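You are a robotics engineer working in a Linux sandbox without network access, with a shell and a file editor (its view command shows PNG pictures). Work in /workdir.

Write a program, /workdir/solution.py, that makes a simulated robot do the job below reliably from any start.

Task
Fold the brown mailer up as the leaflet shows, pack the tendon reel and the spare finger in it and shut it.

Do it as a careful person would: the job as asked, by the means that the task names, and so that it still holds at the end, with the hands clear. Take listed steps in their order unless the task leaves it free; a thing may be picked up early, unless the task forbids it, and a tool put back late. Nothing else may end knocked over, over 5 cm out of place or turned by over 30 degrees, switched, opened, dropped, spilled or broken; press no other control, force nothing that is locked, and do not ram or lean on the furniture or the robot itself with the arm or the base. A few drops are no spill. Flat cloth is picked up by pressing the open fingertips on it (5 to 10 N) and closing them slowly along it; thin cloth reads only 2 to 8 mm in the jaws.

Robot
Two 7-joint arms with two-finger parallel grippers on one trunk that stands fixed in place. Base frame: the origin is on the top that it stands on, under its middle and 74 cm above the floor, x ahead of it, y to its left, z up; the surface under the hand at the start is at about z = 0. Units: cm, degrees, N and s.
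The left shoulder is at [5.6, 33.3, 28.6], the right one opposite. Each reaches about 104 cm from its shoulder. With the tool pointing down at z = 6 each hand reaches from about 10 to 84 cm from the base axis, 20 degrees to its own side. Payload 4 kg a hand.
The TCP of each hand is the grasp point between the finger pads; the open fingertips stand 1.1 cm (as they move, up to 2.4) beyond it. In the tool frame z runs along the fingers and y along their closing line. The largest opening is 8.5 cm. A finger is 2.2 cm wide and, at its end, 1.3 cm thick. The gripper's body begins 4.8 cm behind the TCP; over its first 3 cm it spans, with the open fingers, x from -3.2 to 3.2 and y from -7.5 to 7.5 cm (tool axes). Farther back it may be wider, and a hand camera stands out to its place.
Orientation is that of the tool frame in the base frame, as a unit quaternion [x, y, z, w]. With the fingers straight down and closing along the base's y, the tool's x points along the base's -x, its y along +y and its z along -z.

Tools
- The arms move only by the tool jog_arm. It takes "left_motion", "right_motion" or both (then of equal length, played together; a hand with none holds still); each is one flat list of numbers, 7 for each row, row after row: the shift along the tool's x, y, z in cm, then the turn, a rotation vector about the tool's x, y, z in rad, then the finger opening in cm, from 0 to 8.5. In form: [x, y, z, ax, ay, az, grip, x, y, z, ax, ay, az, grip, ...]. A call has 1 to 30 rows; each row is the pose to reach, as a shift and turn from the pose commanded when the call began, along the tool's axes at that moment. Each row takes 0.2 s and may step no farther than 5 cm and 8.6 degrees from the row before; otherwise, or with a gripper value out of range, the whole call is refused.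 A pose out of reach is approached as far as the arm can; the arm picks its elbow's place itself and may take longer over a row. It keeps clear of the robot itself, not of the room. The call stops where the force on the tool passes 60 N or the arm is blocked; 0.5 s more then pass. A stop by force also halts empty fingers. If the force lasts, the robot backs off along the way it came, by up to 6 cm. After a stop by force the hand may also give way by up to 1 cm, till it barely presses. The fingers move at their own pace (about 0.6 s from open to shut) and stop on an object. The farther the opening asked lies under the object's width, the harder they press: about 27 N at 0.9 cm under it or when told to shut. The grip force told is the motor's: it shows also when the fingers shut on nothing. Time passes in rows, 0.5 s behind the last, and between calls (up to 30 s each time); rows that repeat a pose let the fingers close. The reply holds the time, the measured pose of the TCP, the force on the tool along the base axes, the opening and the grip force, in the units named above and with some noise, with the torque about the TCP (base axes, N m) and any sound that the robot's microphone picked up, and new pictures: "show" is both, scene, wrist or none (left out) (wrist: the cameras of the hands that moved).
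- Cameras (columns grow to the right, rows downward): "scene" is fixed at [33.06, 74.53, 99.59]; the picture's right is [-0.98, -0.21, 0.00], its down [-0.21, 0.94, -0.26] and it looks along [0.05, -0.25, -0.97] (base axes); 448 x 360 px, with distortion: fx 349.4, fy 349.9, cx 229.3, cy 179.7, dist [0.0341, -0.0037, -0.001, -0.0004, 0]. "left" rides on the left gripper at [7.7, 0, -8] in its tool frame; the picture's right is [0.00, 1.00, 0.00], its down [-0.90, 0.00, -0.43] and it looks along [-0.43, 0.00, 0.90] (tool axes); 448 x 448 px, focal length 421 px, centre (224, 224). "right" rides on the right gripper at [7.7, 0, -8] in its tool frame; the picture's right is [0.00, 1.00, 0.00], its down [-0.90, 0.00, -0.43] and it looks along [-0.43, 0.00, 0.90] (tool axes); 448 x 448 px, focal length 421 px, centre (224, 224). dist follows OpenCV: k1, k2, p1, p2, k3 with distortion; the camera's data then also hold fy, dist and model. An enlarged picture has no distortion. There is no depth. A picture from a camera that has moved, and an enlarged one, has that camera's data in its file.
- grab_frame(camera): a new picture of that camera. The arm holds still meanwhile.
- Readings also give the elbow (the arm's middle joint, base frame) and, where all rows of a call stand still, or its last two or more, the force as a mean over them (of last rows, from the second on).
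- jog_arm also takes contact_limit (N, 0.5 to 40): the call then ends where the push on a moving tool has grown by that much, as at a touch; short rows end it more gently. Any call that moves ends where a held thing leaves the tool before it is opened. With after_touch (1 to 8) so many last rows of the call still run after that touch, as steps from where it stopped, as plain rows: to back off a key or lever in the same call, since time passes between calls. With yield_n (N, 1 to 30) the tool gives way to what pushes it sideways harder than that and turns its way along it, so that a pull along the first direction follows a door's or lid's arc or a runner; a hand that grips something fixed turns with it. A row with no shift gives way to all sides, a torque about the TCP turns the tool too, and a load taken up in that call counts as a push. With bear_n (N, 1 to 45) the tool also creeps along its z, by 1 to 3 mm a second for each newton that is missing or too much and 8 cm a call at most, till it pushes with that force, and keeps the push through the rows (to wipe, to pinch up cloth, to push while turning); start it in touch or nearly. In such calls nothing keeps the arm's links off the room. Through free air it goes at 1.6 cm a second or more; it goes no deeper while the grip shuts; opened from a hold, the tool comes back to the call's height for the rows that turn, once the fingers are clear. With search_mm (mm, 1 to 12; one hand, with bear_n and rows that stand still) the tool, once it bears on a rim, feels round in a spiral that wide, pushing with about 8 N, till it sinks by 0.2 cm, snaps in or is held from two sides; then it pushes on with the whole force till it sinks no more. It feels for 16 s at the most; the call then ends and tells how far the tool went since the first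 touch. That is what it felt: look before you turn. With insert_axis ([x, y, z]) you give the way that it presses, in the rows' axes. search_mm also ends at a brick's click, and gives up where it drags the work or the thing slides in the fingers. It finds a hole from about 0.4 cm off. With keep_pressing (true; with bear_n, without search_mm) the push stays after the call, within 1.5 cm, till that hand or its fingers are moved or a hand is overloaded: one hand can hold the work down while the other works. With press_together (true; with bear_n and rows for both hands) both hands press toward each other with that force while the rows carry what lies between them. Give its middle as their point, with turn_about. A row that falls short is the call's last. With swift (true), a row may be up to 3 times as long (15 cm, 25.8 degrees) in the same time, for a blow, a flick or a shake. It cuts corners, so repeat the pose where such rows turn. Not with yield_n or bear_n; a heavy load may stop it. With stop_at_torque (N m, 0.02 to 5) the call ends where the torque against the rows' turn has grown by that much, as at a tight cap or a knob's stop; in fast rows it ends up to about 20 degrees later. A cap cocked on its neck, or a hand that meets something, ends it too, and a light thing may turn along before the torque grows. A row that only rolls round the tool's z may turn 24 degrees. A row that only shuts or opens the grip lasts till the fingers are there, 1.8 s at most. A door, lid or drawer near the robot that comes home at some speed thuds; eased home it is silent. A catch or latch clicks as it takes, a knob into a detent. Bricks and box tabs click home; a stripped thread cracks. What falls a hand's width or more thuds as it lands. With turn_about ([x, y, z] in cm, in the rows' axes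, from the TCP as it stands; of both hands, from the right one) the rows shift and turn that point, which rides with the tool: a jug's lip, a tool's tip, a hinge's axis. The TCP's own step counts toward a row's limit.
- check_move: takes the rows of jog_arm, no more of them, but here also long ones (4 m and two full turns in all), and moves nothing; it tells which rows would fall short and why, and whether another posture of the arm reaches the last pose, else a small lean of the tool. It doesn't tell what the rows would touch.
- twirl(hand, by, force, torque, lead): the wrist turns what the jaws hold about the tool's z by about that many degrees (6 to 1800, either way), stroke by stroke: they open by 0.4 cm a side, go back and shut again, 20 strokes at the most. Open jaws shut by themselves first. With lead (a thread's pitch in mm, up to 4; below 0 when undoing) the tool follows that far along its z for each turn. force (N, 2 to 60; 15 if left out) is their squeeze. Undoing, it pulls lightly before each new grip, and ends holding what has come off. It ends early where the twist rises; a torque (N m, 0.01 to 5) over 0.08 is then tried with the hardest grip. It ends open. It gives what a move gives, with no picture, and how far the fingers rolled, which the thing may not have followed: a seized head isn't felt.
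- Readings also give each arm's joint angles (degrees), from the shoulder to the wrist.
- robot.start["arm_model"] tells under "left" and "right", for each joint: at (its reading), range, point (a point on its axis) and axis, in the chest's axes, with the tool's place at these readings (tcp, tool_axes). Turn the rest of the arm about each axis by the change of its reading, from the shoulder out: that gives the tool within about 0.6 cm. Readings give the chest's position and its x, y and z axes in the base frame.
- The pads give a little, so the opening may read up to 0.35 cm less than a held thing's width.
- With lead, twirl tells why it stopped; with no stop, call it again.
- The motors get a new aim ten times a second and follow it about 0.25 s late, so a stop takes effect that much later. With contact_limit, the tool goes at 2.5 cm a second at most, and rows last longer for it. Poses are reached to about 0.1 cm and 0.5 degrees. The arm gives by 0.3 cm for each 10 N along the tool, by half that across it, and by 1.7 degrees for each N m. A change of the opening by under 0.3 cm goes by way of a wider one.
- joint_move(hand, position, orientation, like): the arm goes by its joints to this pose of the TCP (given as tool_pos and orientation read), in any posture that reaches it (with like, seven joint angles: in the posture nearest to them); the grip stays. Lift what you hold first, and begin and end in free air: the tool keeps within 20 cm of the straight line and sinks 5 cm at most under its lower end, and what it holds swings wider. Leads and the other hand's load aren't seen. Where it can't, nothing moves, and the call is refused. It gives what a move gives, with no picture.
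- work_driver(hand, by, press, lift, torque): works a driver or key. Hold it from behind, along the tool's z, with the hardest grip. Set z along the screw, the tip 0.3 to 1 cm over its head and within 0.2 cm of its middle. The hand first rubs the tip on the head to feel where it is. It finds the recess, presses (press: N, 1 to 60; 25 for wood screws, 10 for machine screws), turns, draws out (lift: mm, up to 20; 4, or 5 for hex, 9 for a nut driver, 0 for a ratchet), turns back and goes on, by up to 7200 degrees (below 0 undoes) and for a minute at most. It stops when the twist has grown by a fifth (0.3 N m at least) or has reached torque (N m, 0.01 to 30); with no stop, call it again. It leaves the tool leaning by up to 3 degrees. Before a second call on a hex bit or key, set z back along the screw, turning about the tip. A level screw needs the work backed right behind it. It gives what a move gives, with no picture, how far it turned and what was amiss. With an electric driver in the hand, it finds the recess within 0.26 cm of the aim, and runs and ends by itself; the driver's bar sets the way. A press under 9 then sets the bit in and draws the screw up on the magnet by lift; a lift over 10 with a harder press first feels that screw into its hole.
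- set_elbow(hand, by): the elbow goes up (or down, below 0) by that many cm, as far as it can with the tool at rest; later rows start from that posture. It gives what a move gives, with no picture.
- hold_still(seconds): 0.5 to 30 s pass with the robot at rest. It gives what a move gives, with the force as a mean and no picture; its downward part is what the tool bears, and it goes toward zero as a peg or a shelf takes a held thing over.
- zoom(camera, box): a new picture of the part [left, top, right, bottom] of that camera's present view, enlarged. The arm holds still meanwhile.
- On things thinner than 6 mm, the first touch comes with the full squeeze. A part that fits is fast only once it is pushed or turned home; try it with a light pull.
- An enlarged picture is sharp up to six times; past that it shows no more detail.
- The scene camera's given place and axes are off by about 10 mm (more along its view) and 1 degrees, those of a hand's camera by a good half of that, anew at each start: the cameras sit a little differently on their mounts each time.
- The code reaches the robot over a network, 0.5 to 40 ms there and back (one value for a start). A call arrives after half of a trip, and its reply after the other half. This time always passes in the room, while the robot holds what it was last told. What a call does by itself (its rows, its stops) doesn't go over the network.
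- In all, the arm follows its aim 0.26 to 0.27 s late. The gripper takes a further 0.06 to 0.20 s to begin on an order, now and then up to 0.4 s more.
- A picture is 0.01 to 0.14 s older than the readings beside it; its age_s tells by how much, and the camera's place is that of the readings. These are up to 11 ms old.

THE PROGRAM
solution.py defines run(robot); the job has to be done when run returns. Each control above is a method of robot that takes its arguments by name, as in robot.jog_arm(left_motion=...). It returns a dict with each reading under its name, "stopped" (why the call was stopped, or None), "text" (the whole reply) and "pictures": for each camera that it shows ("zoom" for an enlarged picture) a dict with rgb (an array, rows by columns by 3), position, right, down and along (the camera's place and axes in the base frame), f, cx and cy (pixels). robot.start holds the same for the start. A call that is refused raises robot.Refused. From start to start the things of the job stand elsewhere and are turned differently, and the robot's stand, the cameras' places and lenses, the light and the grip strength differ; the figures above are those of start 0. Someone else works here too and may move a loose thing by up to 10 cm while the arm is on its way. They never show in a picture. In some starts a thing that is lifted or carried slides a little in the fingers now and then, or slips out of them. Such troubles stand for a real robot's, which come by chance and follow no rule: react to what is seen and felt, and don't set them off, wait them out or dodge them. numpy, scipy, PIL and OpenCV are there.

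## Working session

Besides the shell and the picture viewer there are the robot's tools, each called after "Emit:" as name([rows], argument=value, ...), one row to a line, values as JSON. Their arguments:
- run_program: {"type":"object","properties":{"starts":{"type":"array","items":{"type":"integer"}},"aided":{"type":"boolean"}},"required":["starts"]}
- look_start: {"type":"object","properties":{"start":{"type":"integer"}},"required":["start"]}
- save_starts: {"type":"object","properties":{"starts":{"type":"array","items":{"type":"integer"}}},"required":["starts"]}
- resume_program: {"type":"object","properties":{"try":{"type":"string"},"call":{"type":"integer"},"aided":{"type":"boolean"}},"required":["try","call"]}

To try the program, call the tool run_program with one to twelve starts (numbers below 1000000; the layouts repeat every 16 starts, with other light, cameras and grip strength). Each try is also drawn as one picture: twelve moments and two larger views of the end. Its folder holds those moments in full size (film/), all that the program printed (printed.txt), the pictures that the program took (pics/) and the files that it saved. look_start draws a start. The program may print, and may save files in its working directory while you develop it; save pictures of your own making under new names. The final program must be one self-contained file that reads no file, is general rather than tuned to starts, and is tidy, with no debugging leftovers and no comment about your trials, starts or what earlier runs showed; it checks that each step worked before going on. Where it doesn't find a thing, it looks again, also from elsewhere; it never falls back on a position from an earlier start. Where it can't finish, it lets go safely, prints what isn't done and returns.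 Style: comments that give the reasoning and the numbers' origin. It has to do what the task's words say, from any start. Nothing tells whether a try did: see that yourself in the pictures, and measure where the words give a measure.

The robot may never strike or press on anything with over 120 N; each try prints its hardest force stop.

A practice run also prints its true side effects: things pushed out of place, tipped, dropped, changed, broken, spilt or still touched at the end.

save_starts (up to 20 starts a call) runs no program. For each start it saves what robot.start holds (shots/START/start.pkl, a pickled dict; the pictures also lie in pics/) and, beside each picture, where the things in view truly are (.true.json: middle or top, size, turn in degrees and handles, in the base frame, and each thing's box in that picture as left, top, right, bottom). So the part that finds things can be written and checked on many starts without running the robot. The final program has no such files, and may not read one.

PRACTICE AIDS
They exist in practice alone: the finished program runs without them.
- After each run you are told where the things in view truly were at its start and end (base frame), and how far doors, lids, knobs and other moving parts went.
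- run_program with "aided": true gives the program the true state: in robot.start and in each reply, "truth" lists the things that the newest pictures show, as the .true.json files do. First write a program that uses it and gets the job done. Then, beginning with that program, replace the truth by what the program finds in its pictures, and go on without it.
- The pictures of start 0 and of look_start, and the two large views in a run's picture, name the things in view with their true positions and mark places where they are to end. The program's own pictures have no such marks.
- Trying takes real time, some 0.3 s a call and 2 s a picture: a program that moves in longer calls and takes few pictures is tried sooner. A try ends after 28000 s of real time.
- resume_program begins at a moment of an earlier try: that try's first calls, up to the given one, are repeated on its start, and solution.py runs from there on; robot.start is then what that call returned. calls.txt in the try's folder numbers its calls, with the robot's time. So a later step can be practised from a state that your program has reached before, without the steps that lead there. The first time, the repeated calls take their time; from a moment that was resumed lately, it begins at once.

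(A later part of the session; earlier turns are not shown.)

```bash
cd /workdir && wc -l src/*.py dev/*.py && cat src/a_core.py
```

```text
   289 src/a_core.py
   517 src/b_strokes.py
   318 src/c_plan.py
    89 src/d_arms.py
   291 src/g_job.py
    79 dev/aid.py
    18 dev/diag.py
    19 dev/e1.py
    19 dev/e2.py
    35 dev/e3.py
    12 dev/e4.py
    23 dev/e5.py
    16 dev/e6.py
    20 dev/gm.py
    11 dev/kin.py
     7 dev/lay.py
   122 dev/lib0.py
    10 dev/m1.py
    12 dev/m2.py
    27 dev/m3.py
    24 dev/m4.py
    24 dev/m5.py
     5 dev/m6.py
     5 dev/m7.py
    24 dev/off.py
    17 dev/opt_ear.py
    13 dev/rect.py
     2 dev/state.py
    10 dev/tables.py
  2058 total
"""Fold the brown mailer as its leaflet shows, pack the reel and the spare finger, and shut it.

One hand holds the card while the other bends one crease at a time.  Every bend is a stroke
written in the mailer's own frame; a small planner picks the hand, its lean and the hold, and
slides the card to a better place on the table when nothing fits where it lies.
Units: cm, degrees, N, s.
"""
import functools
import itertools
from collections import namedtuple

import cv2
import numpy as np
from scipy import ndimage, optimize, sparse
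from scipy.sparse.csgraph import dijkstra
from scipy.spatial.transform import Rotation

X, Y, Z = np.eye(3)
HANDS = ('left', 'right')
OTHER = {'left': 'right', 'right': 'left'}
SIGN = {'left': -1, 'right': 1}          # of the mailer's sides, along its own X


class Trouble(Exception):
    """A step cannot be done or did not work."""


# ---------------------------------------------------------------------------- small geometry

def norm(v):
    return np.sqrt((np.asarray(v) ** 2).sum(-1))


def unit(v):
    return np.asarray(v, float) / norm(v)[..., None]


def rot(axis, degrees):
    """Rotation matrices about one axis; degrees may be an array."""
    x, y, z = unit(axis)
    cross = np.array([[0, -z, y], [z, 0, -x], [-y, x, 0]])
    a = np.radians(degrees)[..., None, None]
    return np.eye(3) + np.sin(a) * cross + (1 - np.cos(a)) * (cross @ cross)


def apply(R, v):
    return (R @ np.asarray(v, float)[..., None])[..., 0]


def rotvec(R):
    return Rotation.from_matrix(R).as_rotvec()


def wrap(degrees):
    return (np.asarray(degrees) + 180) % 360 - 180


def heading(v):
    return np.degrees(np.arctan2(v[..., 1], v[..., 0]))


def ramp(x, start, end):
    """0 before start, 1 after end, linear between."""
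    return float(np.clip((x - start) / (end - start), 0, 1))


def upright(yaw):
    """The tool pointing straight down, its x (the camera's side) towards this heading."""
    return rot(Z, yaw) @ np.diag([1., -1., -1.])


def leaned(R, towards, degrees):
    """The tool R with its wrist leaned towards a level direction."""
    return rot((-towards[1], towards[0], 0), degrees) @ R


def lean_of(R):
    return np.degrees(np.arccos(np.clip(-R[..., 2, 2], -1, 1)))


def to_world(site, points):
    """Mailer frame to base frame; a site is the mailer's (x, y, yaw)."""
    return np.asarray(points, float) @ rot(Z, site[2]).T + [site[0], site[1], 0]


# ---------------------------------------------------------------------------- the card
# Mailer frame: origin under the middle of the base, +Y towards the lid, +X to its right.
# The outline and the creases were measured in rectified close-ups of the flat blank.

CARD = 0.24                               # thickness; the creases lie at half of it
HALF_X, HALF_Y, HEIGHT = 8.7, 5.1, 6.05   # creases round the base, and the walls' height
LID, TUCK, WING_X, EAR_X = 10.0, 5.5, 7.75, 8.4
SIDE_END = 21.25                          # free edge of an inner wall in the flat blank
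Panel = namedtuple('Panel', 'parent crease out outline')   # out: from the crease, when flat


def _panels():
    def both(half):
        return np.array(half + [(-x, y) for x, y in half[::-1]])

    panels = {
        'base': Panel(None, 0, Y, both([(8.7, -5.1), (8.7, 5.1)])),
        'front wall': Panel('base', 5.1, -Y, both([(8.4, -11.15), (8.4, -5.1)])),
        'back wall': Panel('base', 5.1, Y, both([(8.4, 5.1), (8.4, 11.15)])),
        'lid': Panel('back wall', 11.15, Y, both([(7.75, 11.15), (7.75, 21.15)])),
        'tuck flap': Panel('lid', 21.15, Y, both([(7.3, 21.15), (7.3, 24.4), (6.65, 26.0), (5.0, 26.65)])),
    }
    ear = np.array([(8.4, 5.4), (13.15, 5.4), (13.15, 9.4), (10.7, 10.9), (8.4, 11.0)])
    wing = np.array([(7.75, 11.4), (8.6, 11.5), (10.7, 12.9), (13.0, 15.6), (13.0, 18.8), (7.75, 20.6)])
    for side, s in SIGN.items():
        for name, parent, crease, outline in (
                ('front ear', 'front wall', EAR_X, ear * [1, -1]),
                ('back ear', 'back wall', EAR_X, ear),
                ('lid wing', 'lid', WING_X, wing),
                ('outer wall', 'base', 8.7, [(8.7, -5.2), (14.75, -5.2), (14.75, 5.2), (8.7, 5.2)]),
                ('wall top', f'{side} outer wall', 14.75, [(14.75, -4.9), (15.35, -4.9), (15.35, 4.9), (14.75, 4.9)]),
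                ('inner wall', f'{side} wall top', 15.35, [(15.35, -4.85), (21.25, -4.65), (21.25, 4.65), (15.35, 4.85)])):
            panels[f'{side} {name}'] = Panel(parent, crease, s * X, np.array(outline) * [s, 1])
    return panels


PANELS = _panels()


def along_outline(outline, spacing):
    """Points round a closed polygon, about so far apart."""
    ends = np.roll(outline, -1, 0)
    return np.concatenate([np.linspace(a, b, int(np.ceil(norm(b - a) / spacing)), endpoint=False)
                           for a, b in zip(outline, ends)])


def within(outline, points, margin=0.):
    contour = outline.astype('f4')
    return np.array([cv2.pointPolygonTest(contour, (float(x), float(y)), True) > margin for x, y in points], bool)


def _dots(outline):
    """Rim and face of a panel as points, closer together than the hand's thinnest link (1.3)."""
    low, high = outline.min(0), outline.max(0)
    grid = np.mgrid[low[0]:high[0]:1.1, low[1]:high[1]:1.1].reshape(2, -1).T
    return np.concatenate([along_outline(outline, 0.8), grid[within(outline, grid, 0.4)]])


DOTS = {name: _dots(panel.outline) for name, panel in PANELS.items()}


@functools.lru_cache(maxsize=4096)
def _hinge(name, degrees):
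    out, crease = PANELS[name].out, PANELS[name].crease
    turn = rot(np.cross(out, Z), degrees)
    pivot = out * crease + Z * CARD / 2
    return turn, pivot - turn @ pivot


def placement(name, folds):
    """(R, t) that take a panel from the flat blank to where these fold angles put it."""
    R, t = np.eye(3), np.zeros(3)
    while name != 'base':
        if folds.get(name):
            turn, shift = _hinge(name, float(folds[name]))
            R, t = turn @ R, turn @ t + shift
        name = PANELS[name].parent
    return R, t


def on_panel(name, flat, folds, level=CARD / 2):
    """Where points of the flat blank are; level 0 is the outer face and CARD the inner one."""
    R, t = placement(name, folds)
    flat = np.asarray(flat, float)
    return flat @ R[:, :2].T + R[:, 2] * level + t


def raised_dots(folds, names=PANELS):
    """Points of the card that stand above the table, in the mailer frame."""
    dots = np.concatenate([on_panel(name, DOTS[name], folds) for name in names])
    return np.concatenate([dots[dots[:, 2] > 0.5], [[0, 0, -99]]])


# ---------------------------------------------------------------------------- hand and arm
# Sizes in the tool frame, from side views of the gripper and from touching the table with it.

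PAD_X, PAD_Y = 1.1, 0.72                  # half width and thickness of a fingertip
OPEN = 8.5
Pose = namedtuple('Pose', 'p R grip')


def tip_z(grip):
    """How far the fingertips stand beyond the TCP; they swing back as they open."""
    return np.interp(grip, [0, 2, 4, 6, 8.5], [2.4, 2.43, 2.25, 1.87, 1.09])


@functools.lru_cache(maxsize=256)
def hand_boxes(grip):
    """The hand as boxes (x0, x1, |y|0, |y|1, z0, z1); the first two are the finger's end."""
    t, h = tip_z(grip), grip / 2
    return np.array([
        (-1.1, 1.1, h, h + 0.72, t - 3.7, t),                    # pad
        (-0.8, 0.8, h + 0.6, h + 1.4, t - 3.6, t - 0.55),        # back of the finger
        (-1.95, 1.95, h + 0.1, h + 1.7, t - 4.8, t - 3.3),       # its joint
        (-0.8, 0.8, h + 1.4, h + 3.1, t - 5.7, t - 4.1),         # its lever
        (-1.95, 1.95, h * 0.7, h + 1.3, -6.5, t - 4.6),          # inner link
        (-1.3, 1.3, 6.0, 7.45, -6.5, -2.9),                      # outer link: stays out when shut
        (-1.95, 1.95, -1, 2.8, -6.5, -4.8),                      # palm
        (-1.95, 1.95, -1, 7.0, -9.7, -6.3),
        (-5.3, 0, -1, 1.6, -12.5, -8.3),                         # plug
        (-4.0, 4.0, -1, 4.0, -31, -9.5),                         # body and wrist
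        (4.0, 10.6, -1, 1.6, -13, -8.0),                         # hand camera
        (3.0, 8.4, -1, 4.9, -17.5, -13.8)])                      # the wrist's own camera housing


def hand_gap(pose, dots, parts=slice(None)):
    """Least distance, axis by axis, from some parts of the hand to a set of points."""
    q = ((dots - pose.p) @ pose.R).astype('f4')
    q[:, 1] = abs(q[:, 1])
    q = q[(abs(q[:, 0] - 2.6) < 11) & (q[:, 1] < 10.5) & (q[:, 2] < 5.5)].T[:, :, None]
    if not q.size:
        return 3.
    b = hand_boxes(pose.grip)[parts].T.astype('f4')
    return min(3., float(np.maximum(b[0::2, None] - q, q - b[1::2, None]).max(0).min()))


def lowest_link(pose):
    """Height of the hand's lowest point other than the fingers' ends."""
    b = hand_boxes(pose.grip)[2:]
    x, y, z = pose.R[2]
    return pose.p[2] + ((b[:, :2] * x).min(1) - b[:, 3] * abs(y) + (b[:, 4:] * z).min(1)).min()


# The same hand as balls (x, y, z, radius) for the rougher tests against the room and the other arm.
BALLS = np.array([(0, s * y, z, r) for s in (1, -1)
                  for y, z, r in ((0.6, 1.0, 1.3), (1.2, -2.0, 2.2), (6.7, -4.0, 1.5), (5.8, -7.6, 2.4))]
                 + [(0, 0, -7, 3.4), (-0.6, 0, -11.5, 5.0), (8.5, 0, -10.2, 2.6), (6, 2.6, -15.6, 2.9),
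                    (6, -2.6, -15.6, 2.9), (0, 0, -18, 4.5), (0, 0, -24.5, 4.9), (0, 0, -31, 6.0)])
BALL_SPREAD = np.zeros((len(BALLS), 3))
BALL_SPREAD[[0, 1, 4, 5], 1] = 0.5, 0.5, -0.5, -0.5             # the fingers' balls move with the opening
LINK_RADII = np.array([5.3] * 10)
ARM_RADII = np.concatenate([BALLS[:, 3], LINK_RADII])

# The arm, from robot.start['arm_model']: shoulder, upper arm, forearm, wrist centre to TCP.
SHOULDER = {'left': np.array([6, 33, 28.58]), 'right': np.array([6, -33, 28.58])}
UPPER_ARM, FOREARM, WRIST = 42.08, 31.43, 30.95


def hand_balls(p, R, grip):
    local = BALLS[:, :3] + np.asarray(grip)[..., None, None] * BALL_SPREAD
    return p[..., None, :] + local @ np.swapaxes(R, -1, -2)


def posture(hand, p, R):
    """Elbow, wrist and ease of the arm with its elbow up, as the robot carries it.

    Ease is the least margin to a joint's limit, in cm or in steps of 3 to 5 degrees; it is
    negative where the pose should not be asked for.
    """
    axis = R[..., 2]
    wrist = p - WRIST * axis
    span = norm(wrist - SHOULDER[hand])
    towards = (wrist - SHOULDER[hand]) / span[..., None]
    level = norm(towards[..., :2]) + 1e-9
    cosine = np.clip((UPPER_ARM ** 2 + span ** 2 - FOREARM ** 2) / (2 * UPPER_ARM * span), -1, 1)
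    up = (Z - towards * towards[..., 2:]) / level[..., None]
    elbow = SHOULDER[hand] + UPPER_ARM * (towards * cosine[..., None] + up * np.sqrt(1 - cosine ** 2)[..., None])
    fore = np.einsum('...i,...ij->...j', unit(wrist - elbow), R)     # the forearm in tool axes
    bend = np.degrees(np.arccos(np.clip(fore[..., 2], -1, 1)))       # joint 6
    roll = heading(fore)                                             # joint 7
    sideways = (towards[..., 0] * axis[..., 1] - towards[..., 1] * axis[..., 0]) / level
    under = (unit(wrist - elbow) * up).sum(-1) * (axis * towards).sum(-1) \
        - (unit(wrist - elbow) * towards).sum(-1) * (axis * up).sum(-1)
    twist = np.degrees(np.arctan2(abs(sideways), under))             # joint 5
    ease = np.minimum.reduce([71.5 - span, span - 25.5, span * level - 12,
                              (113 - bend) / 3, (bend - 14) / 3, (160 - abs(roll)) / 4, (110 - twist) / 5,
                              (165 - abs(heading(towards))) / 5])
    return elbow, wrist, ease


def arm_balls(hand, p, R, grip, elbow=None):
    """Centres of the balls of hand, forearm and upper arm (ARM_RADII), and the arm's ease."""
    usual, wrist, ease = posture(hand, p, R)
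    elbow = (usual if elbow is None else elbow)[..., None, :]
    fore = elbow + (wrist[..., None, :] - elbow) * np.linspace(0, 0.8, 5)[:, None]
    upper = SHOULDER[hand] + (elbow - SHOULDER[hand]) * np.linspace(0.17, 0.83, 5)[:, None]
    return np.concatenate([hand_balls(p, R, grip), fore, upper], -2), ease


def balls_gap(a, a_radii, b, b_radii):
    """Least gap between two sets of balls; leading axes broadcast."""
    squared = (a ** 2).sum(-1)[..., :, None] + (b ** 2).sum(-1)[..., None, :] - 2 * a @ np.swapaxes(b, -1, -2)
    return (np.sqrt(np.maximum(squared, 0)) - a_radii[:, None] - b_radii).min((-1, -2))
```

```bash
cd /workdir && cat src/b_strokes.py
```

```text
# ---------------------------------------------------------------------------- holds
# The blank weighs a quarter of a newton, so the second hand has to hold it for every bend.
# Two fingertips set apart keep it from pivoting.

Hold = namedtuple('Hold', 'kind side pose hover')


def backed_off(pose, by):
    return pose._replace(p=pose.p - pose.R[:, 2] * by)


def swivelled(pose, pivot, turn):
    return Pose(pivot + turn @ (pose.p - pivot), turn @ pose.R, pose.grip)


def press(kind, side, spot, yaw, lean, grip):
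    """Both fingertips on a spot of the card; the tool leans about the line through them."""
    R = upright(yaw)
    R = leaned(R, R[:, 0], lean)
    tip = np.array(spot, float) + Z * PAD_X * abs(np.sin(np.radians(lean)))
    pose = Pose(tip - R[:, 2] * tip_z(grip), R, grip)
    return Hold(kind, side, pose, pose._replace(p=pose.p + Z * 2.5 - R[:, 2] * 2.5))


ERECT = {'back wall': 85, 'front wall': 88, 'lid': -43}     # how the box stands once its sides are locked


def on_lid_end(folds, x, camera, depth, grip=0):
    """The jaws round the tuck flap, in line with it, so deep from its free edge."""
    R = leaned(upright(camera), Y, 90 - folds['back wall'] - folds['lid'] - folds.get('tuck flap', 0))
    return Pose(on_panel('tuck flap', (x, 21.15 + TUCK - depth), folds) - R[:, 2] * tip_z(0), R, grip)


def _holds():
    holds = []
    leans = (-38, -20, 0, 20, 35)
    # One tip on the base, behind the reach of the overbent front wall, yet far enough from the
    # back crease that lifting the wall (3 N) cannot prise the base up.
    for x, angle, turn, lean in itertools.product((-6.5, 0, 6.5), range(0, 181, 30), (-90, 90), leans):
        spot = np.array([x, 2.0, CARD]) + rot(Z, angle) @ X * 3.5
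        if abs(spot[0]) <= 6.6:
            holds.append(press('base', None, spot, angle + turn, lean, 6.3))
    for side, s in SIGN.items():
        for yaw, lean in itertools.product(range(0, 360, 30), leans):
            grip = 5 + 1.8 * np.cos(np.radians(yaw)) ** 2        # the flap is wider than it is long
            holds.append(press('flap', side, (17.7 * s, 0, CARD), yaw, lean, grip))
        for yaw, lean in itertools.product((0, 180), (0, 15, 30, 45)):
            R = leaned(upright(yaw), s * X, lean)
            for x in (2.5, 4, 5.5):                               # beside the thumb notch
                pose = Pose(np.array([x * s, -HALF_Y, 3.0]) - R[:, 2] * tip_z(0), R, 0)
                holds.append(Hold('pinch', side, pose, backed_off(Pose(pose.p - Y * 1.0, R, 5.6), 7)))
        # On top of a finished side: the tips lie across its outer edge and leave the wing room to pass.
        for yaw, lean, y in itertools.product((0, 180), (18, 30, 42), (-1, -2)):
            R = leaned(upright(yaw), s * X, lean)
            slope = R[:, 0] * np.sign(R[0, 0]) * s
            tip = np.array([(HALF_X + CARD / 2) * s, y, HEIGHT + CARD]) + slope * (PAD_X - 0.5 / abs(slope[0]))
            pose = Pose(tip - R[:, 2] * tip_z(4), R, 4)
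            holds.append(Hold('rim', side, pose, pose._replace(p=pose.p + Z * 1.5 + s * X * 2.5)))
    for x, camera in itertools.product((-2.5, 0, 2.5), (0, 180)):  # deep enough to hold the lid itself
        holds.append(Hold('lid', None, on_lid_end(ERECT, x, camera, 6.6), on_lid_end(ERECT, x, camera, -0.4, OPEN)))
    return holds


HOLDS = _holds()


# ---------------------------------------------------------------------------- strokes
# A crease gives elastically up to 13 degrees, yields at 1 N cm for each cm of its length, and
# when let go keeps 0.56 of the largest bend.  So a flap that is to stand near 90 degrees is
# bent to about 145.  A stroke is a list of (pose of the tool, fold angles meanwhile).

KEEPS = 0.5
TIP_CORNERS = np.array([(i * x, j * y, z) for i in (1, -1) for j in (1, -1)
                        for x, y, z in ((PAD_X, PAD_Y, 2.4), (0.8, 1.4, 1.85))])


def low_corner(R, out, grip=0):
    """From the TCP to the lowest point of the fingertips' side that faces against `out`."""
    across = int(np.argmax(abs(out @ R[:, :2])))
    half = np.array([PAD_X, grip / 2 + PAD_Y])
    corner = -half * np.sign(R[2, :2].round(3))
    corner[across] = -half[across] * np.sign(out @ R[:, across])
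    return R @ np.append(corner, tip_z(grip))


def pushing(name, flat, folds, R):
    """The shut fingers just touching the outer face of a panel at a point of it."""
    normal = -placement(name, folds)[0][:, 2]
    corners = TIP_CORNERS @ R.T
    height = corners @ normal
    weights = np.exp((height.min() - height) / 0.35)             # hands over smoothly between corners
    offset = weights @ corners / weights.sum()
    return Pose(on_panel(name, flat, folds, 0) - offset + normal * (offset @ normal - height.min()), R, 0)


# A flat flap is started by friction on its free edge.  Long flaps bow under that push; `top` is
# the shape that the first lift ends in, and `rest` what the creases keep of it.
Lift = namedtuple('Lift', 'panel out reach push top rest')
LIFTS = {'front wall': Lift('front wall', -Y, HALF_Y + HEIGHT, 12, {'front wall': 40}, {'front wall': 17}),
         'back wall': Lift('tuck flap', Y, HALF_Y + HEIGHT + LID + TUCK, 4.5,
                           {'back wall': 7, 'lid': 29, 'tuck flap': 8}, {'lid': 6, 'tuck flap': 1})}
ON_PAD = 1.5                              # how far above the fingertip a raised edge is to ride


def swung(lift, folds, inward=0.):
    """From a flat flap's free edge to a point of its outer face, `inward` from that edge."""
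    name, reach = lift.panel, lift.reach - inward
    while PANELS[name].crease > reach:
        name = PANELS[name].parent
    return on_panel(name, lift.out[:2] * reach, folds, 0) - lift.out * lift.reach


def first_lift(lift, touching, folds):
    """The poses that start a flat flap: over the table beside its edge, on it, at the edge, and up."""
    beside = touching.p + lift.out * 1.3
    return [(touching._replace(p=p), folds) for p in (beside + Z * 3.5, beside, touching.p, touching.p + swung(lift, lift.top))]


def wall_stroke(name, folds, x, camera, sideways, forward):
    """Raise the front or the back wall by its free edge and overbend it.

    A fingertip pressed against the edge takes it along an arc by friction.  Once the flap is
    steep, the tip pushes its face.  The back wall is led by the far end of the lid, which bows
    meanwhile.  The tip stays there: sliding towards the wall would buckle the lid's crease.
    """
    lift, front = LIFTS[name], name == 'front wall'
    R = leaned(leaned(upright(camera), X, sideways), -lift.out, forward)
    touching = Pose(lift.out * lift.reach + X * x - low_corner(R, lift.out), R, 0)
    furthest = 143 if front else 134
    rest = {**folds, **({name: 74} if front else {name: 58, 'lid': 16})}

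    def at(angle, preload=0.):
        shape = {name: angle}
        if not front:
            shape['lid'] = np.interp(angle, [0, 9, 45, 65, 90], [6, 26, 29, 29, 20])
            shape['tuck flap'] = np.interp(angle, [0, 9, 50, 70], [1, 6, 6, 2])
        steep = ramp(sum(shape.values()), 80 + forward, 95 + forward)
        p = touching.p + swung(lift, shape, preload * (1 - steep) + ON_PAD * steep) + R[:, 2] * ON_PAD * (1 - steep) + Z * 0.2 * steep
        return touching._replace(p=p), {**folds, **shape}

    first = 17 if front else 0
    angles = np.arange(20, furthest, 7) if front else [1.5, 3, 5, 7, *np.arange(9, furthest, 5)]
    path = first_lift(lift, touching, folds) + [at(first, -1.0)] * 3 + [at(first)]
    path += [at(angle, 0.1 * ramp(angle, 65, 40)) for angle in angles] + [at(furthest)] * 5
    for angle in np.arange(furthest - 8, 61 if front else 45, -8):
        pose, shape = at(angle)
        path.append((pose, shape if angle > rest[name] else rest))
    return path + [(pose._replace(p=pose.p + lift.out + Z * 5), rest)]


def upright_stroke(folds, x, camera, sideways):
    """Set the back wall upright and the lid leaning back, out of the hands' way.

    A leaning wall holds its ears too high for the sides to roll over them.  The jaws take the
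    tuck flap deep enough to hold the lid as well, and use the lid as a push rod on the wall.
    """
    R = leaned(upright(camera), X, sideways)
    rest = {**folds, 'back wall': 88, 'lid': -43, 'left back ear': -46, 'right back ear': -46}

    def at(wall, lid, grip=0, further=0.):
        now = {**folds, 'back wall': wall, 'lid': lid}
        along = leaned(R, Y, 90 - wall - lid)
        tip = on_panel('lid', (x, 21.15 + TUCK - 6.6 - further), now)
        return Pose(tip - along[:, 2] * tip_z(0), along, grip), now

    first = folds['back wall'], folds['lid']
    path = [at(*first, OPEN, further) for further in (-8, -5, -2.5, 0)] + [at(*first, grip) for grip in (6, 4, 2, 0, 0, 0, 0)]
    path += [at(wall, np.interp(wall, [first[0], 70, 90, 150], [first[1], 2, -18, -60])) for wall in range(first[0] + 5, 147, 5)]
    path += [at(*state) for state in ((150, -60), (165, -75), (150, -66), (138, -60), (126, -54), (114, -48), (106, -45))]
    path += [at(106, -45, grip) for grip in (2, 4, 6, OPEN, OPEN)]
    return path + [(at(106, -45, OPEN, further)[0], rest) for further in (-4, -8)]


EAR_KNOTS = (-46, -15, 20, 70, 166)


def ear_stroke(name, folds, yaw, leans):
    """Push an ear round its upright crease with the shut fingers, almost flat against its wall.

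    It then rests square.  One that stuck out would ride up the rising side and lay its wall back.
    `leans` lists the hand's turn and its lean (outwards, away from the box) at EAR_KNOTS.
    """
    out, back = PANELS[name].out, 'back' in name
    away, furthest, rest = (Y if back else -Y), 166, 88

    def at(angle, pressing=True):
        late = ramp(angle, 0, 70)                                 # by then the knuckles have to clear the walls
        flat = (out[0] * (EAR_X + 4.2 - 1.0 * late), away[1] * (HALF_Y + 3.3 + 0.8 * late))
        now = {**folds, name: angle}
        if pressing and back:                                     # the free wall gives a little under the push
            now['back wall'] += 6 * np.cos(np.radians(angle))
        turn, outwards, further = (np.interp(angle, EAR_KNOTS, part) for part in np.transpose(leans))
        lean = out * outwards + away * further
        R = leaned(upright((yaw + turn) * out[0]), lean + 1e-9, norm(lean))
        return pushing(name, flat, now, R), {**now, name: angle if pressing else max(angle, rest)}

    start = min(folds.get(name, 0), 0)
    panel = placement(name, folds)[0]
    behind = at(start, False)[0]
    behind = behind._replace(p=behind.p - panel[:, 2] * 1.3)
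    easing = [at(angle, False) for angle in range(furthest - 14, rest - 20, -14)]
    return ([(behind._replace(p=behind.p + panel @ out * 3 + out + Z), folds), (behind, folds)]
            + [at(angle) for angle in [*range(start, 30, 7), *range(35, furthest, 11)] + [furthest] * 5]
            + easing + [(backed_off(easing[-1][0], 5), easing[-1][1])])


def side_folds(side, folds, raised, rolled):
    """The outer wall pushes the ears in as it rises.  Of the double crease, the first one yields first."""
    ears = {f'{side} {end} ear': max(folds[f'{side} {end} ear'], raised) for end in ('front', 'back')}
    inner = max(min(0.4 * rolled, 14), rolled - 90)
    return {**folds, **ears, f'{side} outer wall': raised, f'{side} wall top': rolled - inner, f'{side} inner wall': inner}


def astride(R, out, x, y, height, grip):
    """The jaws closing along `out`, with the outer finger's pad at x and the tips at a height."""
    low = low_corner(R, out, grip)
    return Pose(out * (x - grip / 2) + Y * (y - low[1]) + Z * (height - low[2]), R, grip)


def side_point(side, folds, inward=0.):
    """Distance from the middle and height of a point on an inner wall's outer face."""
    point = on_panel(f'{side} inner wall', (SIGN[side] * (SIDE_END - inward), 0), folds, 0)
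    return point[0] * SIGN[side], point[2]


SIDE_TILT = 3.5                           # lifts a flat side's edge 1.8 cm off the table


def side_stroke(side, folds, y, camera, lean):
    """Raise a side's outer wall, while the holder tilts the card so that a finger gets below its edge.

    The double crease above the wall is only half as strong as its own, so a push on the free edge
    raises the inner wall instead.  That serves as a handle: the jaws shut on it and pull it up.
    """
    out, R, grip = SIGN[side] * X, leaned(upright(camera), Y, lean), 6.8
    below = 1.2                                                   # the tip, under the edge

    def edge(raised, rolled):
        return side_point(side, side_folds(side, folds, raised, rolled))

    def at(x, height, opening, raised, rolled):
        return astride(R, out, x, y, height, opening), side_folds(side, folds, raised, rolled)

    def lifting(rolled, away=0., up=0.):
        """At first the hand leans outwards, which keeps its inner finger above the outer wall."""
        x, z = edge(0, rolled)
        pose, now = at(x + away, z + up - below, grip, 0, rolled)
        return swivelled(pose, out * x + Z * z, rot(np.cross(Z, out), 18 * ramp(rolled, 40, 10))), now

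    path = [lifting(0, 1.2, 5), lifting(0, 1.2), lifting(0)] + [lifting(rolled, -0.1) for rolled in range(2, 47, 4)]
    (x, z), (shut_x, shut_z) = edge(0, 46), edge(0, 90)
    centre, depth = shut_x - CARD / 2, shut_z - (z - below)
    for share in (0.2, 0.4, 0.6, 0.8, 1, 1, 1, 1):
        opening = grip * (1 - share)
        path.append(at((x - grip / 2) * (1 - share) + centre * share + opening / 2, z - below, opening, 0, 45 + 45 * share))
    for raised in [*range(6, 91, 6), 90, 90, 90]:
        x, z = edge(raised, 90 - raised)
        path.append(at(x - CARD / 2, z - depth, 0, raised, 90 - raised))
    path += [at(x + 0.8 * opening, z - depth, opening, 90 - 6 * opening, 6 * opening) for opening in (1.7, 3.4, 5.1, grip, grip)]
    return path + [at(x + 0.8 * grip, z + 1.5, grip, 40, 36)]


def roll_stroke(side, folds, y, camera, lean):
    """Roll a raised side's inner wall over the ears and squeeze until its tab clicks home.

    One finger of the half open jaws leads the inner wall over.  By then the other one has come
    down outside the outer wall, and shutting the jaws finishes the fold.
    """
    out, R, grip = SIGN[side] * X, leaned(upright(camera), Y, lean), 4.6

    def leading(raised, rolled, away=0.):
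        now = side_folds(side, folds, raised, rolled)
        x, z = side_point(side, now, 2.3)
        slope = np.radians(raised + rolled)
        shoulder = max(0.68 * np.sin(slope) + 0.55 * np.cos(slope), 0) / max(np.sin(slope), 0.5)
        return astride(R, out, x + shoulder + away + PAD_Y + grip, y, z, grip), now

    def squeezing(opening, height, slack, rolled):
        x = HALF_X + CARD / 2 + slack - max(0.84 - opening, 0) / 2
        return astride(R, out, x, y, height, opening), side_folds(side, folds, 90, rolled)

    start = leading(40, 36, 2)
    path = [(backed_off(start[0], 4), start[1]), start]
    path += [leading(*state) for state in ((40, 36), (45, 38), (50, 40), (54, 44), (58, 49), (62, 55), (65, 62), (68, 69), (70, 76),
                                           (72, 83), (74, 90), (75, 97), (77, 103))]
    path += [squeezing(*row) for row in ((grip, 5.8, 1.2, 96), (grip, 5.4, 0.6, 100), (grip, 4.7, 0.3, 110), (grip, 4.0, 0.3, 119),
                                         (4.2, 3.4, 0.3, 128), (3.4, 3.0, 0.3, 140), (2.6, 3.0, 0.3, 150),
                                         (1.8, 3.0, 0.2, 162), (1.2, 3.0, 0.1, 172))]
    path += [squeezing(0.6, 3.0, 0, 180)] * 3 + [squeezing(0.6, height, 0, 180) for height in (2.8, 2.6, 2.4, 2.2, 2.2)]
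    opened = squeezing(3.0, 3.0, 1.08, 180)
    return path + [opened] * 3 + [(backed_off(opened[0], 7), opened[1])]


def wing_stroke(name, folds, yaw, outward, forward):
    """Lift a wing's edge on the flank of the shut fingers, then lay it flat on the lid with their tip."""
    out, furthest, rest = PANELS[name].out, 175, 92
    R = leaned(leaned(upright(yaw), out, outward), -Y, forward)
    shaft = -R[:, 2] @ placement('lid', folds)[0]                 # towards the wrist, in the lid's axes
    flush = np.degrees(np.arctan2(shaft[2], shaft @ out))         # the wing's angle when it lies along the fingers

    def at(angle, pressing=True):
        now, level = {**folds, name: angle}, {**folds, name: max(angle, flush)}
        edge = [on_panel(name, (out[0] * 13, 17.2), state) for state in (now, level)]
        pose = pushing(name, (out[0] * (13 - 1.6), 17.2 - 1.6 * shaft[1]), level, R)
        return pose._replace(p=pose.p + edge[0] - edge[1]), {**folds, name: angle if pressing else max(angle, rest)}

    below = at(-14)[0]
    easing = [at(angle, False) for angle in range(furthest - 15, rest - 20, -15)]
    return ([(below._replace(p=below.p + out * 3 + Z), folds), (below, folds)]
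            + [at(angle) for angle in [*range(0, furthest, 10)] + [furthest] * 12]
            + easing + [(backed_off(easing[-1][0], 5), easing[-1][1])])


def tuck_stroke(folds, x, camera):
    """Take the tuck flap in the jaws and turn it up, no further than square.

    What it has left of its spring presses on the front wall and is what keeps the lid shut.
    No hold is needed: the leaning lid passes the moment on to the table.
    """
    furthest, rest = 92, 48

    def at(angle, grip=0, depth=3.):
        now = {**folds, 'tuck flap': angle}
        return on_lid_end(now, x, camera, depth, grip), now

    path = [at(0, OPEN, depth) for depth in (-3, 3)] + [at(0, grip) for grip in (6, 4, 2, 0, 0, 0, 0)]
    path += [at(angle) for angle in [*range(6, furthest, 6)] + [furthest] * 4 + [*range(furthest - 7, rest, -7)]]
    return path + [at(rest, grip) for grip in (2, 4, 6, 6)] + [at(rest, 6, -3)]


def shut_stroke(folds, x, camera, sideways):
    """Bring the lid over with one finger while the other keeps the tuck flap bent.

    The flap's edge only clears the front wall when it is bent to about 105 degrees, more than it
    keeps by itself.  Lid and flap form a roof, and the jaws squeeze its two slopes.
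    """
    loose, wall = folds['tuck flap'], folds['back wall']

    def at(tilt, tuck, depth, squeezing=False, away=0.):
        """The lid leans forward by `tilt`; the fingertips are `depth` below the roof's ridge."""
        now = {**folds, 'lid': 90 + tilt - wall, 'tuck flap': tuck}
        R = leaned(leaned(upright(camera), X, sideways), Y, 18 * ramp(tilt, -15, -45))
        ridge = on_panel('lid', (x, 21.15), now, 0)
        behind = depth * np.tan(np.radians(max(tilt, 0))) + away
        slope = np.radians(tilt + tuck - 90)                      # of the flap, downwards
        ahead = min(TUCK, depth / max(np.sin(slope), 0.01)) * np.cos(slope) + CARD / 2
        grip = min(behind + ahead, OPEN) if squeezing else OPEN
        corner = R @ [-PAD_X * np.sign(round(R[2, 0], 3)), np.sign(R[1, 1]) * grip / 2, tip_z(grip)]
        return Pose(ridge + Y * behind - leaned(np.eye(3), Y, 18 * ramp(tilt, -15, -45)) @ Z * depth - corner, R, grip), now

    def pressing(tilt, reach):
        return at(tilt, min(175 - tilt, 100), (LID - reach) * np.cos(np.radians(tilt)))

    first = wall + folds['lid'] - 90
    start = at(first, loose, 1.0, away=1.5)[0]
    path = [(backed_off(start, 7), folds), (start, folds)]
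    path += [at(tilt, loose, 1 + ramp(tilt, first, -15)) for tilt in range(first, 45, 7)] + [at(46, loose, 2)]
    path += [at(*row, True) for row in ((47, 52, 2), (48, 58, 2.1), (49, 65, 2.3), (50, 72, 2.5), (50, 79, 2.7), (50, 86, 2.9), (50, 93, 3.1),
                                        (50, 100, 3.2), (50, 106, 3.3), (50, 110, 3.3), (50, 110, 3.3), (53, 110, 3.2), (56, 110, 3.1),
                                        (59, 110, 2.9), (62, 110, 2.7), (65, 109, 2.5), (67, 107, 2.3))]
    gripped = path[-1][0]
    path += [(gripped._replace(p=gripped.p + (pressing(67, 4.1)[0].p - gripped.p) * share, grip=gripped.grip + (OPEN - gripped.grip) * share),
              path[-1][1]) for share in (0.25, 0.5, 0.75, 1, 1)]
    path += [pressing(*row) for row in ((69, 5), (72, 6), (76, 7), (80, 7.6), (84, 8), (87, 8), (89.9, 8))]
    return path + [(backed_off(path[-1][0], 5), path[-1][1])]


# ---------------------------------------------------------------------------- steps

def some(items, count):
    """So many items spread evenly over a list, with both of its ends."""
    return [items[k] for k in np.linspace(0, len(items) - 1, count).round().astype(int)]


def stacked(poses):
    return Pose(*(np.array(part, float) for part in zip(*poses)))


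class Step:
    """One bend, with all the strokes and holds that keep clear of the card and of each other."""

    def __init__(self, kind, subject, folds, touched, make, choices, may_hold):
        self.kind, self.subject, self.before = kind, subject, folds
        self.touched, self.make, self.choices, self.may_hold = touched, make, list(choices), may_hold
        self.after = make(*self.choices[0])[-1][1]
        self.strokes = None

    def prepare(self):
        if self.strokes is not None:
            return self
        states = [folds for _, folds in self.make(*self.choices[0])]
        keys = sorted({0, 1, *some(range(2, len(states)), 22)})
        others = [name for name in PANELS if name not in self.touched]
        dots = {k: (raised_dots(states[k], self.touched), raised_dots(states[k], others)) for k in keys}
        self.strokes, room = [], []
        for choice in self.choices:
            stroke = [pose for pose, _ in self.make(*choice)]
            gap = min(hand_gap(stroke[0]._replace(p=p), dots[0][1]) for p in np.linspace(stroke[0].p, stroke[1].p, 4))
            for k in keys:
                # The links may graze the flap that is being pushed; it gives way.
                gap = min(gap, hand_gap(stroke[k], dots[k][0], slice(2, None)) + 0.6,
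                          hand_gap(stroke[k], dots[k][1]), lowest_link(stroke[k]) - CARD)
                if gap < 0.3:
                    break
            else:
                self.strokes.append(stroke)
                room.append(gap)
        self.stroke_room = np.array(room)
        self.keys = stacked([stacked(some(stroke, 9)) for stroke in self.strokes])

        if not self.may_hold:
            self.holds, self.apart, self.twist = [None], np.full((len(room), 1), 9.), np.zeros((len(room), 1))
            return self

        swept = np.concatenate([part for k in keys for part in dots[k]])
        self.holds, room = [], []
        for hold in filter(self.may_hold, HOLDS):
            gripped = {'pinch': ['front wall'], 'lid': ['lid', 'tuck flap'], 'rim': [f'{hold.side} {part}' for part in (
                'outer wall', 'wall top', 'inner wall', 'front ear', 'back ear')]}.get(hold.kind, [])
            rest = np.concatenate([raised_dots(states[k], set(PANELS) - set(gripped)) for k in keys]) if gripped else swept
            opened = hold.pose._replace(grip=hold.hover.grip)
            gap = min(hand_gap(opened, np.concatenate(dots[0]), slice(2, None)), hand_gap(hold.pose, rest) + 0.2,
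                      hand_gap(hold.hover, np.concatenate(dots[0])), lowest_link(hold.pose) - CARD)
            if gap >= 0.3:
                self.holds.append(hold)
                room.append(gap)
        self.hold_room = np.array(room)
        self.hold_poses = stacked([hold.pose for hold in self.holds])
        self.hovers = stacked([hold.hover for hold in self.holds])
        holder = hand_balls(*self.hold_poses)[:, None]
        self.apart = np.array([balls_gap(hand_balls(*stacked(some(stroke, 16))), BALLS[:, 3], holder, BALLS[:, 3]).min(1)
                               for stroke in self.strokes])
        waiting = hand_balls(*stacked([stroke[0] for stroke in self.strokes]))[:, None]
        self.apart = np.minimum(self.apart, balls_gap(waiting, BALLS[:, 3], hand_balls(*self.hovers), BALLS[:, 3]))
        # A push that passes the holder at a distance twists the card under it; it slips near 130 N cm.
        self.twist = np.zeros_like(self.apart)
        if self.kind == 'wall':
            tips = [poses.p + poses.R[..., 2] * 2 for poses in (stacked([stroke[2] for stroke in self.strokes]), self.hold_poses)]
            self.twist = abs(tips[0][:, None, 0] - tips[1][:, 0]) * LIFTS[self.subject].push
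            self.apart = np.minimum(self.apart, (105 - self.twist) / 10)
        return self


def wall_step(name, folds):
    front = name == 'front wall'
    choices = itertools.product((-5.5, -2.6, 2.6, 5.5) if front else (-3.8, 3.8), (-90, 90), (0, -14, 14, -28, 28), (0, 10))
    touched = [name] if front else [name, 'lid', 'tuck flap']
    return Step('wall', name, folds, touched, lambda *choice: wall_stroke(name, folds, *choice), choices,
                lambda hold: hold.kind == ('base' if front else 'flap'))


def upright_step(folds):
    choices = itertools.product((-4, 0, 4), (0, 180), (0, -12, 12))
    return Step('upright', 'back wall', folds, ['back wall', 'lid', 'tuck flap'], lambda *choice: upright_stroke(folds, *choice),
                choices, lambda hold: hold.kind == 'flap')


def ear_step(side, end, folds):
    name = f'{side} {end} ear'
    if end == 'front':
        choices = [(yaw, [(0, *lean)] * 5) for yaw in range(0, 360, 30) for lean in itertools.product((0, 18, 34), (-15, 0, 15))]
    else:
        choices = [(yaw, [(0, *first), (-10, 48, 5), (-33, 24 + last / 2, -5), (-58, 9 + last, -13), (turn, last, -20)])
                   for yaw in (-20, -8, 4, 160, 172, 184) for first in ((52, 6), (48, 15)) for last in (3, 17, 30) for turn in (-70, -88)]
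    return Step('ear', name, folds, [name], lambda *choice: ear_stroke(name, folds, *choice), choices,
                lambda hold: hold.kind == 'pinch')


def side_step(side, kind, folds):
    touched = [f'{side} {part}' for part in ('outer wall', 'wall top', 'inner wall', 'front ear', 'back ear')]
    choices = itertools.product((-2.4, 2.4) if kind == 'side' else (-1.2, 0, 1.2), (-90, 90), (0, -12, 12, -24, -36))
    stroke = side_stroke if kind == 'side' else roll_stroke
    return Step(kind, side, folds, touched, lambda *choice: stroke(side, folds, *choice), choices,
                lambda hold: hold.kind == 'pinch')


def wing_step(side, folds):
    name = f'{side} lid wing'
    choices = itertools.product(range(0, 360, 30), (25, 36, 47), (-10, 8, 26))
    return Step('wing', name, folds, [name], lambda *choice: wing_stroke(name, folds, *choice), choices,
                lambda hold: hold.kind == 'lid')


def tuck_step(folds):
    choices = itertools.product((-2.5, 0, 2.5), (0, 180))
    return Step('tuck', 'tuck flap', folds, ['tuck flap'], lambda *choice: tuck_stroke(folds, *choice), choices, None)


def shut_step(folds):
    choices = itertools.product((-2.5, 0, 2.5), (0, 180), (0, -10, 10, -20, 20))
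    return Step('shut', 'lid', folds, ['lid', 'tuck flap', 'front wall'], lambda *choice: shut_stroke(folds, *choice),
                choices, lambda hold: hold.kind == 'rim')


def leaflet_steps():
    """The bends in the leaflet's order; the packing comes before the first wing."""
    steps = []

    def add(make, *arguments):
        steps.append(make(*arguments, steps[-1].after if steps else {}))

    add(wall_step, 'front wall')
    add(wall_step, 'back wall')
    add(upright_step)
    steps[-1].after = {**steps[-1].after, 'front wall': 90}       # from here on it is held upright
    for side, end in itertools.product(SIGN, ('back', 'front')):
        add(ear_step, side, end)
    for side, kind in itertools.product(('right', 'left'), ('side', 'roll')):
        add(side_step, side, kind)
    steps[-1].after = {**steps[-1].after, **ERECT}
    for side in SIGN:
        add(wing_step, side)
    add(tuck_step)
    add(shut_step)
    return steps
```

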